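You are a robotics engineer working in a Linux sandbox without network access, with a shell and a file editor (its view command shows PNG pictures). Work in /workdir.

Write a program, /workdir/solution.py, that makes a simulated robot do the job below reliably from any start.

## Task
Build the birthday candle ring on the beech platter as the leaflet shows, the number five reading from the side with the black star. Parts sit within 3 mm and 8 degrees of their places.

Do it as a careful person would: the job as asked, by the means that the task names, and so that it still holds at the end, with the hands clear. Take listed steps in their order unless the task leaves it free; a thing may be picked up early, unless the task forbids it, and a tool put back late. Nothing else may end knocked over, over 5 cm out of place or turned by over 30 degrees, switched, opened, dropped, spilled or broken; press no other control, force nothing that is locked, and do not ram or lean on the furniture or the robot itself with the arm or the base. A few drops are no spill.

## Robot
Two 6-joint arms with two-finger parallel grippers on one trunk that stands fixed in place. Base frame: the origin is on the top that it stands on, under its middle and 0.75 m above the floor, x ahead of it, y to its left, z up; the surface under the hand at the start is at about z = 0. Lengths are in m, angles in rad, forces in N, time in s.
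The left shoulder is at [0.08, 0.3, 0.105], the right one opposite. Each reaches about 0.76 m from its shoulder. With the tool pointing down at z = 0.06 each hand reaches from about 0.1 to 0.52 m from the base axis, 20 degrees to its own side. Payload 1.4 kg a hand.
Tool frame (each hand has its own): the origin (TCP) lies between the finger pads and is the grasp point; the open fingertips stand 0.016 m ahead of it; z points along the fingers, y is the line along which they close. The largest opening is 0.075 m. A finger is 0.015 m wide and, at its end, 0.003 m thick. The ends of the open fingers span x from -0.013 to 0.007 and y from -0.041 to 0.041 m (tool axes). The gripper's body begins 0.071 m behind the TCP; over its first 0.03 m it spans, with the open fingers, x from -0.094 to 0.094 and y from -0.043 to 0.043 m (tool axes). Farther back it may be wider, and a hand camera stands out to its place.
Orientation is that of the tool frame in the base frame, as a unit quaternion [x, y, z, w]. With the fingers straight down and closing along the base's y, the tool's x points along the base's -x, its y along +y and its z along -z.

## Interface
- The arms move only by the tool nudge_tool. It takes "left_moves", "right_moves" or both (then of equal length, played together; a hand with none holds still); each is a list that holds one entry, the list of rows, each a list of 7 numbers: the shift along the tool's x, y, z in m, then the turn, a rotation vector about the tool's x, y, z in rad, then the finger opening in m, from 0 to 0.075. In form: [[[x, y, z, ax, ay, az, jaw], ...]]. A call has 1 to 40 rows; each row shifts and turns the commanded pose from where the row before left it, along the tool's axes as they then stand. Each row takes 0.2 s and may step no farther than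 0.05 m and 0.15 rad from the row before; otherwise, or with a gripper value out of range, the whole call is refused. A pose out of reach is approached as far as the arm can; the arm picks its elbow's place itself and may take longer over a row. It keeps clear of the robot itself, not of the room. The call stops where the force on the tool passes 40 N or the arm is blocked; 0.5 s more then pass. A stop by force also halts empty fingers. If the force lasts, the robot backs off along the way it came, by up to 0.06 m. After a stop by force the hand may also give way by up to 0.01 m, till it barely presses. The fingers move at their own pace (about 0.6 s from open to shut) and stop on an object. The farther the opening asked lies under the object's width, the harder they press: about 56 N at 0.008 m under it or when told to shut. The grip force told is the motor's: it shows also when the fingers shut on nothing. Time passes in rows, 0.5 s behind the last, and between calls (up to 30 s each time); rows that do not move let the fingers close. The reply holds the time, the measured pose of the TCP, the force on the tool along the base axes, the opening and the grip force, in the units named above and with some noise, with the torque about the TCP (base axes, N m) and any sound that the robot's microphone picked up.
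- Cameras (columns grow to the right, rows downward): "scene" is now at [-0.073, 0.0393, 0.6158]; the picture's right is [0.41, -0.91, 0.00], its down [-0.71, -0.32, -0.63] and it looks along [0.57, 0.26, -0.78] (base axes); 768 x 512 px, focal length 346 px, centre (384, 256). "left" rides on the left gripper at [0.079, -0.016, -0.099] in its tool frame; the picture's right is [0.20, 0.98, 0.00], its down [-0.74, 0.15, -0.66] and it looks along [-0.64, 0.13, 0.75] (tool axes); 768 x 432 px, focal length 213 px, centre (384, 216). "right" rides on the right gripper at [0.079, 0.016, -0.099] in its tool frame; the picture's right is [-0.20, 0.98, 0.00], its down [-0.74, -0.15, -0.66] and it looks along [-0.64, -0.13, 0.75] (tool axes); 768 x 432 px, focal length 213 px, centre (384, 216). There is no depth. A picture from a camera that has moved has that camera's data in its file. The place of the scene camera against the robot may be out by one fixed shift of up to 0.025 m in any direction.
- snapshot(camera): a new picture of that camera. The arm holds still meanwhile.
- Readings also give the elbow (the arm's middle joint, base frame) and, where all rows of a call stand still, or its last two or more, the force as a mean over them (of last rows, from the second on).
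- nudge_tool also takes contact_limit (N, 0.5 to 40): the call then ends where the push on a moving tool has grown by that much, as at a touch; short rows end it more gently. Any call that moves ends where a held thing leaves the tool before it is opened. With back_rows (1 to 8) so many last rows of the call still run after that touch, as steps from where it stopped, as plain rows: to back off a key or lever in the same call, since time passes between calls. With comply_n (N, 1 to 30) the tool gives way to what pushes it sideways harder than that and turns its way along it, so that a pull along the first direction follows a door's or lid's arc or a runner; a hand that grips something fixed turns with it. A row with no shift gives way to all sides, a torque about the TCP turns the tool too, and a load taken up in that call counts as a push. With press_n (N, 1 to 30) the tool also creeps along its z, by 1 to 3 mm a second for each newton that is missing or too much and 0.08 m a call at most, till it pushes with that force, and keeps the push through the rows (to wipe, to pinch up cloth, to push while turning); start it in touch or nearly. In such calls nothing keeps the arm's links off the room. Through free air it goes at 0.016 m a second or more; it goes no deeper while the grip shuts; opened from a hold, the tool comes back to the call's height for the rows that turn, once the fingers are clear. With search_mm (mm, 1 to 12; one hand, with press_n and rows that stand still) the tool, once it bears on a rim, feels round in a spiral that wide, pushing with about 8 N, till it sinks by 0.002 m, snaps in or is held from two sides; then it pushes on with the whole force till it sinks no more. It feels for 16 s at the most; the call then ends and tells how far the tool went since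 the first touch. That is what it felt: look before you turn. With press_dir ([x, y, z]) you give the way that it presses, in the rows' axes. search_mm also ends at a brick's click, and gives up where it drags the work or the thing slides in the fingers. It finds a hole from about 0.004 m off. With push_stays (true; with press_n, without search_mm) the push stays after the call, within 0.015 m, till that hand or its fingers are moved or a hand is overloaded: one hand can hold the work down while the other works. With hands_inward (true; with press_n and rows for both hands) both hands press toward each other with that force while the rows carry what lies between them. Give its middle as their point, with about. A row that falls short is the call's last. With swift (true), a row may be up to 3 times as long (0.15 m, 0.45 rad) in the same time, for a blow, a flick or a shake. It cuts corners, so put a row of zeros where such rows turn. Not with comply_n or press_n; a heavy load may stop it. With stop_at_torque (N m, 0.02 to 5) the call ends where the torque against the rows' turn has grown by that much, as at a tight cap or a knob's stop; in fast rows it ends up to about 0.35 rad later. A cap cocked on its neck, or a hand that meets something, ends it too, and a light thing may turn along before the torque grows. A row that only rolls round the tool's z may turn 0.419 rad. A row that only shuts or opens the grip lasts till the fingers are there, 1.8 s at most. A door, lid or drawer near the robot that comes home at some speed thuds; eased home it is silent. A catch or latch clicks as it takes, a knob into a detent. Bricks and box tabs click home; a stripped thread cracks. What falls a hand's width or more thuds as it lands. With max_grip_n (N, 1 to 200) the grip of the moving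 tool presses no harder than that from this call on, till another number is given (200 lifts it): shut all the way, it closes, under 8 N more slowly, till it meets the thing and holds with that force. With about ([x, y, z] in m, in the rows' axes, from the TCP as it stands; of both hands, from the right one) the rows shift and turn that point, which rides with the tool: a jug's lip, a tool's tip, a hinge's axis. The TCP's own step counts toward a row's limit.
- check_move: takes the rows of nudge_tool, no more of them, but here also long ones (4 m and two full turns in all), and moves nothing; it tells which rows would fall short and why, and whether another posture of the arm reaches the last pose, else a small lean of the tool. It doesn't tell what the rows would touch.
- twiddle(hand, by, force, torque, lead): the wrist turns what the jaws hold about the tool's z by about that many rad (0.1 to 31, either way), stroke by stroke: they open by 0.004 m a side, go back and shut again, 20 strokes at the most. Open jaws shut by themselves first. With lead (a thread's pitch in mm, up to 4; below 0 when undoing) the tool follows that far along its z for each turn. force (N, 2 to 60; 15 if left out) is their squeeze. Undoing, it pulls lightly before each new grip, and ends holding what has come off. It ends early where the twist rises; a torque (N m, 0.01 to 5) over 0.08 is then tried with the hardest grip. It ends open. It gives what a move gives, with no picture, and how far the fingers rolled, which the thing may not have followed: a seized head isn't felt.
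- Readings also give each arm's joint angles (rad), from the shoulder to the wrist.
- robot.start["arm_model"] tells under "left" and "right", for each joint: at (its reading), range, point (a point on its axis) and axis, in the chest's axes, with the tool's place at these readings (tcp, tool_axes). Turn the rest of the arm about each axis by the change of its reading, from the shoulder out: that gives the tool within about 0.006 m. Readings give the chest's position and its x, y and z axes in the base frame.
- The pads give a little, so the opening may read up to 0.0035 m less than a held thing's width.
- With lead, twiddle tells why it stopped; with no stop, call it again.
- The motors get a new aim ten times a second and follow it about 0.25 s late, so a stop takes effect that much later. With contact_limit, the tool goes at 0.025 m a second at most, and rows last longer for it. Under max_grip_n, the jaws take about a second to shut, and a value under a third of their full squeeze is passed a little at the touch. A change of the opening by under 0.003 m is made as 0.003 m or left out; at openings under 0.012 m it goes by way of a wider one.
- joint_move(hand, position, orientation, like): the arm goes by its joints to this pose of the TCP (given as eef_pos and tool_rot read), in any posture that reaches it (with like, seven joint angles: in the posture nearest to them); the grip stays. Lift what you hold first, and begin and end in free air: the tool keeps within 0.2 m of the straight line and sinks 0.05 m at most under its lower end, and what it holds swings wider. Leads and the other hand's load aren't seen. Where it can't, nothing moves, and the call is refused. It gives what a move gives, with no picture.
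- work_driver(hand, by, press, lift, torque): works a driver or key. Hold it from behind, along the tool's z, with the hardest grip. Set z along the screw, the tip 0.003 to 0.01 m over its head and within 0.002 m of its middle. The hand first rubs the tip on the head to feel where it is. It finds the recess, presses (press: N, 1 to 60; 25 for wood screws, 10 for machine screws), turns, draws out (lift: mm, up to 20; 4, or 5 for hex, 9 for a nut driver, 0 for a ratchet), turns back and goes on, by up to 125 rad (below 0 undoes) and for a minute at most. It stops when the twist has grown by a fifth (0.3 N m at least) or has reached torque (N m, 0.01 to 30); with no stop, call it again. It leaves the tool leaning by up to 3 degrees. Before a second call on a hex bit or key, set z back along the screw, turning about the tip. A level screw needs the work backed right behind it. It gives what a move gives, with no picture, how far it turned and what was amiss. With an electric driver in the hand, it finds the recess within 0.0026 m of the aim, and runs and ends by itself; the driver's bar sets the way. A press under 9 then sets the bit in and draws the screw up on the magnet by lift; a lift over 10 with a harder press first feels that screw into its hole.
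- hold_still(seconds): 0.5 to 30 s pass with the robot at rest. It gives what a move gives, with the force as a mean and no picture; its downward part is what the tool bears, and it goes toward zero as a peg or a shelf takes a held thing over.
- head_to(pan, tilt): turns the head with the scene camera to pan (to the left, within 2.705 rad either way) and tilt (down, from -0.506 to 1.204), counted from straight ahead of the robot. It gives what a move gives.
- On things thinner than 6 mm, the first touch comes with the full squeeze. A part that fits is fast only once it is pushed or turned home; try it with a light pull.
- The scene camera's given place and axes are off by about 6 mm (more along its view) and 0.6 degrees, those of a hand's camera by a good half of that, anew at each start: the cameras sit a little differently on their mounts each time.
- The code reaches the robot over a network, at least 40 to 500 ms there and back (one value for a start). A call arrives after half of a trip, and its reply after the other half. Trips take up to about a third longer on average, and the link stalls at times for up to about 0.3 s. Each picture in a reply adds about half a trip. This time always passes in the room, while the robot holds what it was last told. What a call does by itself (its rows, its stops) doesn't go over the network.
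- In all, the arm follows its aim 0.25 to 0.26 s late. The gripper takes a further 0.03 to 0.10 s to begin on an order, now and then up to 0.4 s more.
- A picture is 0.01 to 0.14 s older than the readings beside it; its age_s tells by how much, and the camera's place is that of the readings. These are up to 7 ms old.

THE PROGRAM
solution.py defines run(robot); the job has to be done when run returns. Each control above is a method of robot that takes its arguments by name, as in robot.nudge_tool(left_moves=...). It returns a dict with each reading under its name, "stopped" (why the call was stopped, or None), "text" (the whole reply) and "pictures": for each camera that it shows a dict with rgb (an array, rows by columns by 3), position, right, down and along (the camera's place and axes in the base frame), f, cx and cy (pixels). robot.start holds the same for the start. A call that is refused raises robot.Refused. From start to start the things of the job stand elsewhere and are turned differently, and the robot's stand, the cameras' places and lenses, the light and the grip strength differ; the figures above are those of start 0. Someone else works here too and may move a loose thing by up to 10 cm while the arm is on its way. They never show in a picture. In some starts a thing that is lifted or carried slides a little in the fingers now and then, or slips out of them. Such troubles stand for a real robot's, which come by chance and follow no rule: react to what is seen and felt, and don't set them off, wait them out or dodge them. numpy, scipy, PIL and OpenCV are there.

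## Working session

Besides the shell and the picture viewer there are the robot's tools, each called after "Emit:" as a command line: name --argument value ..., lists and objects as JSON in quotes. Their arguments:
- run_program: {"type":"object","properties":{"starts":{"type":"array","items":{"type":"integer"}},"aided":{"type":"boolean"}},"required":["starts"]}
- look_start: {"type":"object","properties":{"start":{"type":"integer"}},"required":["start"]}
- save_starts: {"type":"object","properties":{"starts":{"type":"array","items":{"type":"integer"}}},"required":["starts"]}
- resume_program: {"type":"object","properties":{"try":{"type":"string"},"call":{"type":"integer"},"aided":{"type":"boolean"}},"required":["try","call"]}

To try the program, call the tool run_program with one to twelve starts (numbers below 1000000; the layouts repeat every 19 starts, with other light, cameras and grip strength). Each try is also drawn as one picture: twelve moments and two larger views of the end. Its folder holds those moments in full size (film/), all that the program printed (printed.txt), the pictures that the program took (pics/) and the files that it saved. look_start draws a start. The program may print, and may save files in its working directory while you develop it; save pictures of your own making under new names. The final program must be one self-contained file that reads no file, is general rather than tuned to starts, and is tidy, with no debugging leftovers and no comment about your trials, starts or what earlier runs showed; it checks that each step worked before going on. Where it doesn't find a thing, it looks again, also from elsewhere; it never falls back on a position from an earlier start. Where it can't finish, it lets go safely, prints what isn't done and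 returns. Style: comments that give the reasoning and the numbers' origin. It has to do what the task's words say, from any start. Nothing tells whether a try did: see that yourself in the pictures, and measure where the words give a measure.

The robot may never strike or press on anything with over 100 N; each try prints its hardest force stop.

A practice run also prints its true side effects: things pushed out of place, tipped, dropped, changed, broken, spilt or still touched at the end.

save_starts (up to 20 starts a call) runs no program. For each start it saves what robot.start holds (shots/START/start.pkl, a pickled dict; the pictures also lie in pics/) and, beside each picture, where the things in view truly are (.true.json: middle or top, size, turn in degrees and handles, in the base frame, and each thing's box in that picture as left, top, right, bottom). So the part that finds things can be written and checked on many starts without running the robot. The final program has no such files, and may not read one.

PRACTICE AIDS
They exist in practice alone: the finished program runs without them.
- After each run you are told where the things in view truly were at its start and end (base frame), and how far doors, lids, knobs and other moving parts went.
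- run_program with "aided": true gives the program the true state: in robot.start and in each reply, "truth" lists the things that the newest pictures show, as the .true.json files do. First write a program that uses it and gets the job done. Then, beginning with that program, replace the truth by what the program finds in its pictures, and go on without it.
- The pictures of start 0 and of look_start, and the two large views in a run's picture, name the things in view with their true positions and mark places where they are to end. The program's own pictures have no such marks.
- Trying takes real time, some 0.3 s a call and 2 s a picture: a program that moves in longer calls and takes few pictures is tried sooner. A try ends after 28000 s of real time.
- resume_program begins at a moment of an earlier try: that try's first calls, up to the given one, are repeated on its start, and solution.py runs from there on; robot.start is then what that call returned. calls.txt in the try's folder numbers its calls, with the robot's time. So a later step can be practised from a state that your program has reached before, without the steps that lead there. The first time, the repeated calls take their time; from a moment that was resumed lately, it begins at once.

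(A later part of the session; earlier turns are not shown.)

View /workdir/v/fin.png

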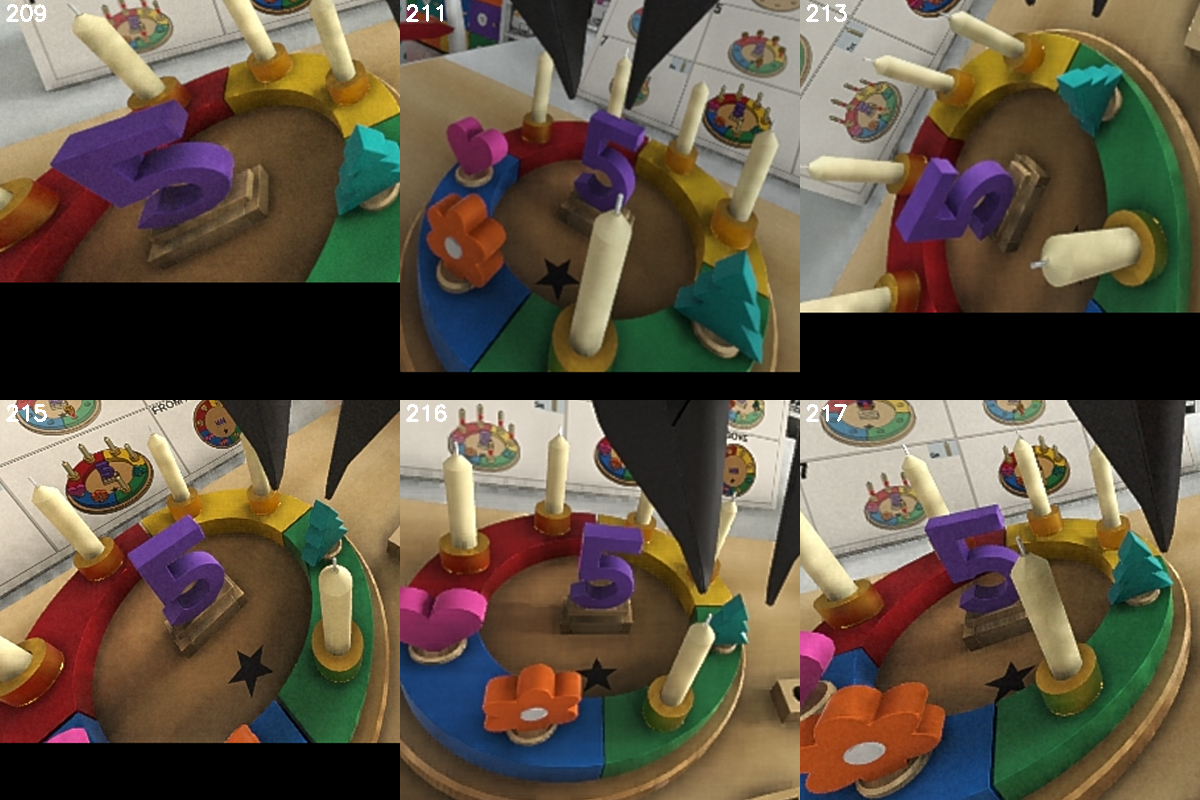

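```bash
cd /workdir && cmp solution.py cache/solution_final1.py && echo same && wc solution.py && cat dev/fin.py | head -80 && ls runs | tail -3
```

```text
same
  2350  16444 126956 solution.py
# last close-ups of the ring in each try, and an independent measurement of every part in them
exec(open('/workdir/dev/lib.py').read())
import re
ims=[]
for d in sorted(glob.glob(f'/workdir/runs/{sys.argv[1]}_start*')):
    fs=sorted((x for x in glob.glob(d+'/pics/*.json') if '/000_' not in x and 'true' not in x),key=lambda x:int(os.path.basename(x).split('_')[0]))[-3:]
    st=int(d.split('start')[-1]); x,y,yaw=eval(sys.argv[2])[st]; K=level(x,y,0,(yaw+90)*DEG)
    platter=Body(PLATTER,np.eye(4)); places=leaflet_steps(platter); parts=[]
    for pl in places: pl.part=Part(pl.kind,pl.pose); parts.append(pl.part)
    vs=[]
    for f in fs:
        p=json.load(open(f)); p['rgb']=cv2.imread(f[:-4]+'png')[...,::-1].copy(); hand=f[:-5].split('_')[-1]
        v=View(p,inv(K)@camera_of(p),mount=MOUNT[hand],gap=.023); B=[BOARD,platter,*parts]
        for _ in range(2): fit=locate_camera(v,B,B,np.linalg.inv(trust_of(15,4)),.65)
        fit=Fit([(v,*np.array(np.concatenate([np.array(v.edges_of(b,B)) for b in B[1:6]],1)))],v.camera,v.camera,trust_of(2,.5),FINE); v.camera=v.camera@inv(fit.pose)@v.camera
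        if fit.support>.4: vs.append(v)
    o=[]
    for p in parts:
        f=fit_part(p,vs,B,trust_of(3,8),(4,3)+FINE); m=step_to(p.kind.alike(p.pose,f.pose),f.pose); o.append((size(m[:3])*1e3,size(m[3:])/DEG,f.support,p.kind.name))
    print(st,len(vs),'views; worst %.1f mm %.1f deg, least support %.2f |'%(max(a[0] for a in o),max(a[1] for a in o),min(a[2] for a in o)),' '.join('%s %.1fmm %.1fdeg s%.2f;'%(a[3],*a[:3]) for a in o if a[3] in('five','flower','tree','heart')))
    v=min(vs,key=lambda v:size(v.eye-(-.15,0,.2))); im=zoom(v,np.array([0,0,.05]),r=.14,px=400); cv2.putText(im,str(st),(5,20),0,.7,(255,255,255),2); ims.append(im)
save('fin',ims,3)
027_start215
027_start216
027_start217
```

Emit:
run_program --starts '[218,219,220,221]'

```text
start 218: the program ran to its end; ended at 1139 s after 614 calls; force stops 0; side effects: none; picture: runs/028_start218/film.png
truly, at the start (base frame, m): beech platter middle [0.306, 0.353, 0.026], turned -89.0 degrees; red ring quarter middle [0.3, 0.141, 0.02], turned -96.0 degrees; yellow ring quarter middle [0.395, 0.589, 0.02], turned -89.0 degrees; green ring quarter middle [0.315, 0.588, 0.02], turned -89.0 degrees; blue ring quarter middle [0.413, 0.153, 0.02], turned -86.0 degrees; candle cup middle [0.103, 0.707, 0.013], turned 68.0 degrees; birthday candle middle [0.242, 0.212, 0.047], turned -89.0 degrees; candle cup middle [0.112, 0.659, 0.013], turned -50.0 degrees; birthday candle middle [0.242, 0.168, 0.047], turned -89.0 degrees; candle cup middle [0.146, 0.483, 0.024], turned 23.0 degrees; birthday candle middle [0.243, 0.124, 0.047], turned -89.0 degrees; candle cup middle [0.088, 0.454, 0.013], turned -46.0 degrees; birthday candle middle [0.244, 0.08, 0.047], turned -89.0 degrees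; candle cup middle [0.106, 0.604, 0.013], turned -104.0 degrees; birthday candle middle [0.244, 0.036, 0.047], turned -89.0 degrees; heart figure middle [0.176, 0.181, 0.034], turned -89.0 degrees
truly, at the end (base frame, m): beech platter middle [0.306, 0.353, 0.026], turned -89.0 degrees; red ring quarter middle [0.357, 0.405, 0.038], turned -44.0 degrees; yellow ring quarter middle [0.358, 0.302, 0.038], turned -134.0 degrees; green ring quarter middle [0.255, 0.3, 0.038], turned 136.0 degrees; blue ring quarter middle [0.254, 0.404, 0.038], turned 46.0 degrees; candle cup middle [0.23, 0.32, 0.05], turned -2.0 degrees; birthday candle middle [0.23, 0.32, 0.085], turned 16.0 degrees; candle cup middle [0.336, 0.429, 0.05], turned -124.0 degrees; birthday candle middle [0.337, 0.277, 0.085], turned -59.0 degrees; candle cup middle [0.382, 0.385, 0.05], turned -52.0 degrees; birthday candle middle [0.382, 0.321, 0.085], turned 0.0 degrees; candle cup middle [0.338, 0.277, 0.05], turned -140.0 degrees; birthday candle middle [0.335, 0.429, 0.085], turned -43.0 degrees; candle cup middle [0.382, 0.322, 0.05], turned 165.0 degrees; birthday candle middle [0.381, 0.385, 0.085], turned 1.0 degrees; heart figure middle [0.273, 0.429, 0.06], turned 91.0 degrees
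cup at -67.5 degrees: the cup isn't where it was
the ring is built

start 219: the program ran to its end; ended at 1683 s after 1033 calls; force stops 0; side effects: none; picture: runs/028_start219/film.png
truly, at the start (base frame, m): beech platter middle [0.3, 0.345, 0.026], turned -90.0 degrees; red ring quarter middle [0.313, 0.11, 0.02], turned -90.0 degrees; yellow ring quarter middle [0.393, 0.58, 0.02], turned -90.0 degrees; green ring quarter middle [0.313, 0.58, 0.02], turned -90.0 degrees; blue ring quarter middle [0.388, 0.081, 0.02], turned -90.0 degrees; candle cup middle [0.089, 0.574, 0.013], turned -1.0 degrees; birthday candle middle [0.234, 0.205, 0.047], turned -90.0 degrees; candle cup middle [0.144, 0.507, 0.024], turned 72.0 degrees; birthday candle middle [0.234, 0.161, 0.047], turned -90.0 degrees; candle cup middle [0.112, 0.565, 0.012], turned 70.0 degrees; birthday candle middle [0.234, 0.117, 0.047], turned -90.0 degrees; candle cup middle [0.115, 0.444, 0.013], turned 94.0 degrees; birthday candle middle [0.234, 0.073, 0.047], turned -90.0 degrees; candle cup middle [0.104, 0.654, 0.012], turned -88.0 degrees; birthday candle middle [0.234, 0.029, 0.047], turned -90.0 degrees; heart figure middle [0.466, 0.089, 0.023], turned -164.0 degrees
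truly, at the end (base frame, m): beech platter middle [0.299, 0.349, 0.026], turned -91.0 degrees; red ring quarter middle [0.351, 0.4, 0.038], turned -46.0 degrees; yellow ring quarter middle [0.349, 0.297, 0.038], turned -136.0 degrees; green ring quarter middle [0.246, 0.298, 0.038], turned 134.0 degrees; blue ring quarter middle [0.247, 0.402, 0.038], turned 44.0 degrees; candle cup middle [0.375, 0.379, 0.05], turned -52.0 degrees; birthday candle middle [0.221, 0.318, 0.085], turned 15.0 degrees; candle cup middle [0.374, 0.316, 0.05], turned 84.0 degrees; birthday candle middle [0.329, 0.272, 0.085], turned 12.0 degrees; candle cup middle [0.329, 0.272, 0.05], turned 13.0 degrees; birthday candle middle [0.331, 0.424, 0.085], turned 28.0 degrees; candle cup middle [0.331, 0.425, 0.05], turned -26.0 degrees; birthday candle middle [0.374, 0.315, 0.085], turned -41.0 degrees; candle cup middle [0.221, 0.318, 0.05], turned 61.0 degrees; birthday candle middle [0.375, 0.379, 0.085], turned -17.0 degrees; heart figure middle [0.268, 0.427, 0.06], turned -91.0 degrees
cup at -67.5 degrees: the left arm didn't get there (None)
cup at -67.5 degrees: the cup can't be put down as it is held
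candle in the cup at -67.5 degrees: the cup at -67.5 degrees isn't in its place
cup at -67.5 degrees: the cup isn't where it was
the ring is built

start 220: the program ran to its end; ended at 1356 s after 760 calls; force stops 0; side effects: none; picture: runs/028_start220/film.png
truly, at the start (base frame, m): beech platter middle [0.304, 0.456, 0.026], turned -89.0 degrees; red ring quarter middle [0.359, 0.277, 0.02], turned 23.0 degrees; yellow ring quarter middle [0.394, 0.692, 0.02], turned -89.0 degrees; green ring quarter middle [0.314, 0.691, 0.02], turned -89.0 degrees; blue ring quarter middle [0.465, 0.17, 0.018], turned 16.0 degrees; candle cup middle [0.144, 0.559, 0.024], turned -152.0 degrees; birthday candle middle [0.24, 0.315, 0.047], turned -89.0 degrees; candle cup middle [0.115, 0.806, 0.013], turned -98.0 degrees; birthday candle middle [0.24, 0.271, 0.047], turned -89.0 degrees; candle cup middle [0.164, 0.633, 0.024], turned -171.0 degrees; birthday candle middle [0.241, 0.227, 0.047], turned -89.0 degrees; candle cup middle [0.146, 0.746, 0.024], turned 99.0 degrees; birthday candle middle [0.241, 0.183, 0.047], turned -89.0 degrees; candle cup middle [0.104, 0.618, 0.013], turned -71.0 degrees; birthday candle middle [0.242, 0.139, 0.047], turned -89.0 degrees; heart figure middle [0.174, 0.285, 0.034], turned -89.0 degrees
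truly, at the end (base frame, m): beech platter middle [0.305, 0.456, 0.026], turned -89.0 degrees; red ring quarter middle [0.356, 0.508, 0.038], turned -44.0 degrees; yellow ring quarter middle [0.357, 0.405, 0.038], turned -135.0 degrees; green ring quarter middle [0.253, 0.404, 0.038], turned 135.0 degrees; blue ring quarter middle [0.252, 0.507, 0.038], turned 46.0 degrees; candle cup middle [0.38, 0.489, 0.05], turned 51.0 degrees; birthday candle middle [0.228, 0.424, 0.085], turned 16.0 degrees; candle cup middle [0.228, 0.424, 0.05], turned 5.0 degrees; birthday candle middle [0.335, 0.532, 0.085], turned 17.0 degrees; candle cup middle [0.382, 0.425, 0.05], turned 129.0 degrees; birthday candle middle [0.336, 0.38, 0.085], turned -1.0 degrees; candle cup middle [0.337, 0.38, 0.05], turned -52.0 degrees; birthday candle middle [0.382, 0.424, 0.085], turned -14.0 degrees; candle cup middle [0.335, 0.532, 0.05], turned -8.0 degrees; birthday candle middle [0.38, 0.489, 0.085], turned -14.0 degrees; heart figure middle [0.272, 0.532, 0.06], turned -89.0 degrees
blue quarter: the blue quarter isn't where it was
the ring is built

start 221: the program ran to its end; ended at 907 s after 622 calls; force stops 0; side effects: none; picture: runs/028_start221/film.png
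truly, at the start (base frame, m): beech platter middle [0.32, 0.371, 0.026], turned -90.0 degrees; red ring quarter middle [0.331, 0.136, 0.02], turned -90.0 degrees; yellow ring quarter middle [0.414, 0.605, 0.02], turned -90.0 degrees; green ring quarter middle [0.334, 0.606, 0.02], turned -90.0 degrees; blue ring quarter middle [0.411, 0.135, 0.02], turned -90.0 degrees; candle cup middle [0.073, 0.575, 0.013], turned 24.0 degrees; birthday candle middle [0.253, 0.231, 0.047], turned -90.0 degrees; candle cup middle [0.09, 0.621, 0.013], turned 57.0 degrees; birthday candle middle [0.253, 0.187, 0.047], turned -90.0 degrees; candle cup middle [0.145, 0.546, 0.013], turned -116.0 degrees; birthday candle middle [0.253, 0.143, 0.047], turned -90.0 degrees; candle cup middle [0.079, 0.452, 0.013], turned -154.0 degrees; birthday candle middle [0.252, 0.099, 0.047], turned -90.0 degrees; candle cup middle [0.18, 0.475, 0.024], turned -157.0 degrees; birthday candle middle [0.252, 0.055, 0.047], turned -90.0 degrees; heart figure middle [0.187, 0.202, 0.034], turned -90.0 degrees
truly, at the end (base frame, m): beech platter middle [0.32, 0.371, 0.026], turned -90.0 degrees; red ring quarter middle [0.373, 0.422, 0.038], turned -45.0 degrees; yellow ring quarter middle [0.372, 0.318, 0.038], turned -135.0 degrees; green ring quarter middle [0.268, 0.319, 0.038], turned 135.0 degrees; blue ring quarter middle [0.269, 0.423, 0.038], turned 45.0 degrees; candle cup middle [0.397, 0.402, 0.05], turned 39.0 degrees; birthday candle middle [0.397, 0.401, 0.085], turned -45.0 degrees; candle cup middle [0.352, 0.447, 0.05], turned -5.0 degrees; birthday candle middle [0.243, 0.338, 0.085], turned -1.0 degrees; candle cup middle [0.243, 0.339, 0.05], turned 158.0 degrees; birthday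 candle middle [0.351, 0.294, 0.085], turned -60.0 degrees; candle cup middle [0.351, 0.294, 0.05], turned 37.0 degrees; birthday candle middle [0.352, 0.447, 0.085], turned -30.0 degrees; candle cup middle [0.396, 0.338, 0.05], turned 67.0 degrees; birthday candle middle [0.396, 0.339, 0.085], turned -16.0 degrees; heart figure middle [0.289, 0.447, 0.06], turned 90.0 degrees
the ring is built
```

```bash
cd /workdir && cmp solution.py cache/solution_final1.py && echo same && python3 dev/fin.py 028 "{218:(0.306,0.353,-89),219:(0.299,0.349,-91),220:(0.305,0.456,-89),221:(0.320,0.371,-90)}"; for d in runs/028*; do echo $d; cat $d/printed.txt; done; cat runs/028_start219/calls.txt | head -20
```

```text
same
218 3 views; worst 1.5 mm 1.5 deg, least support 0.60 | five 0.3mm 0.8deg s0.67; flower 0.6mm 1.1deg s0.62; tree 0.3mm 1.5deg s0.71; heart 0.7mm 0.4deg s0.60;
219 3 views; worst 2.3 mm 1.4 deg, least support 0.64 | five 0.3mm 1.0deg s0.76; flower 0.4mm 0.7deg s0.64; tree 0.4mm 0.6deg s0.69; heart 0.8mm 0.9deg s0.72;
220 3 views; worst 1.5 mm 2.0 deg, least support 0.65 | five 0.4mm 0.2deg s0.69; flower 1.1mm 1.0deg s0.66; tree 0.7mm 0.6deg s0.65; heart 0.8mm 0.9deg s0.71;
221 3 views; worst 1.5 mm 1.1 deg, least support 0.59 | five 0.5mm 0.3deg s0.74; flower 0.8mm 0.6deg s0.59; tree 0.4mm 0.2deg s0.66; heart 0.7mm 0.8deg s0.69;
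runs/028_start218
cup at -67.5 degrees: the cup isn't where it was
the ring is built
runs/028_start219
cup at -67.5 degrees: the left arm didn't get there (None)
cup at -67.5 degrees: the cup can't be put down as it is held
candle in the cup at -67.5 degrees: the cup at -67.5 degrees isn't in its place
cup at -67.5 degrees: the cup isn't where it was
the ring is built
runs/028_start220
blue quarter: the blue quarter isn't where it was
the ring is built
runs/028_start221
the ring is built
1 5.8 s nudge_tool
2 11.6 s nudge_tool
3 11.9 s snapshot
4 14.1 s check_move
5 19.9 s nudge_tool
6 20.1 s snapshot
7 20.7 s check_move
8 24.8 s nudge_tool
9 25.0 s snapshot
10 25.6 s check_move
11 34.4 s nudge_tool
12 37.2 s nudge_tool
13 37.4 s snapshot
14 38.0 s check_move
15 40.9 s nudge_tool
16 41.1 s snapshot
17 41.8 s check_move
18 49.6 s nudge_tool
19 49.9 s snapshot
20 50.7 s check_move
```

View /workdir/runs/028_start219/film.png

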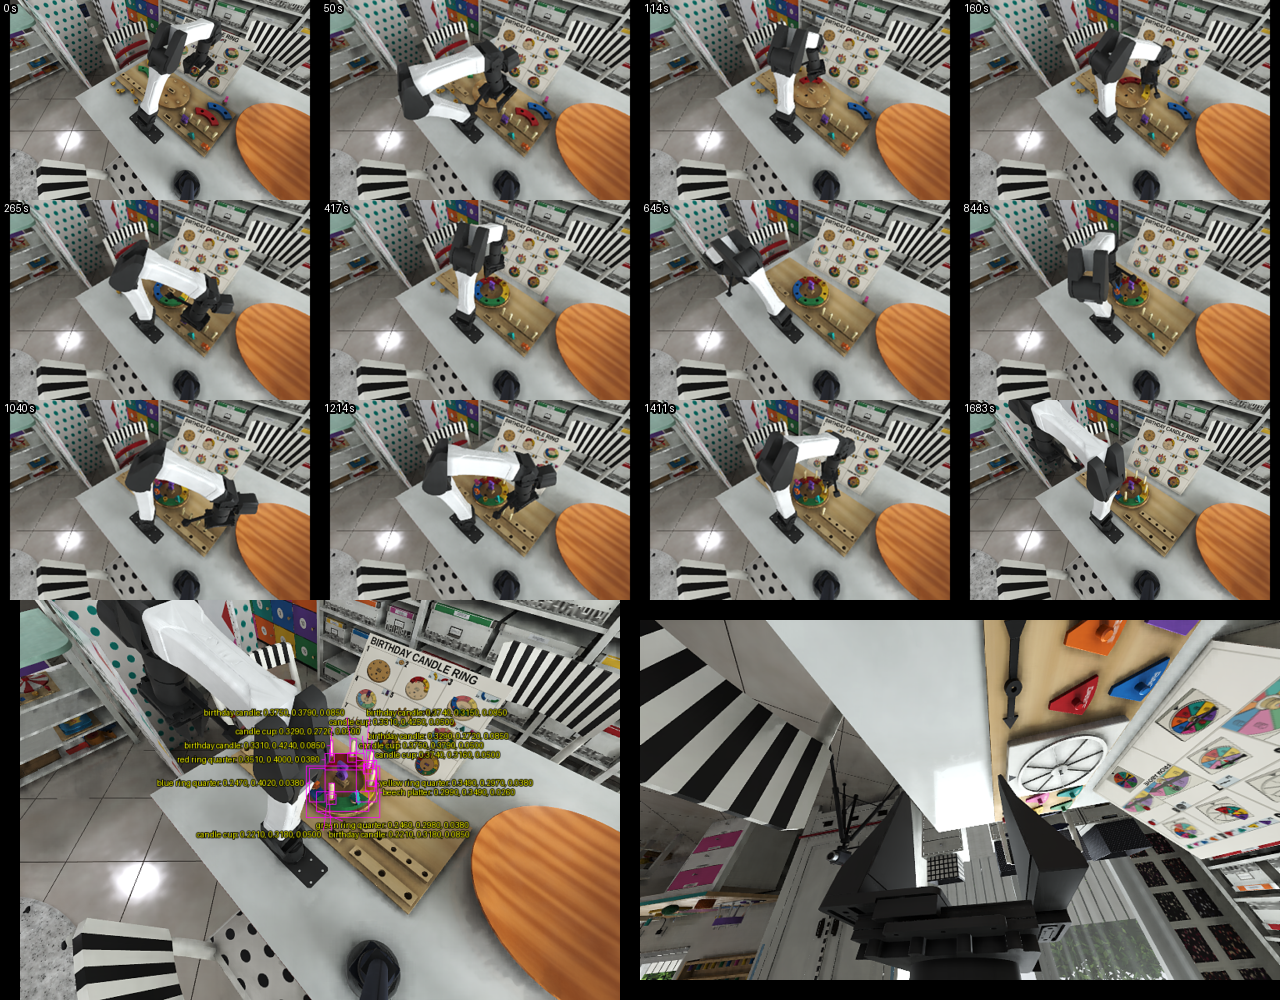

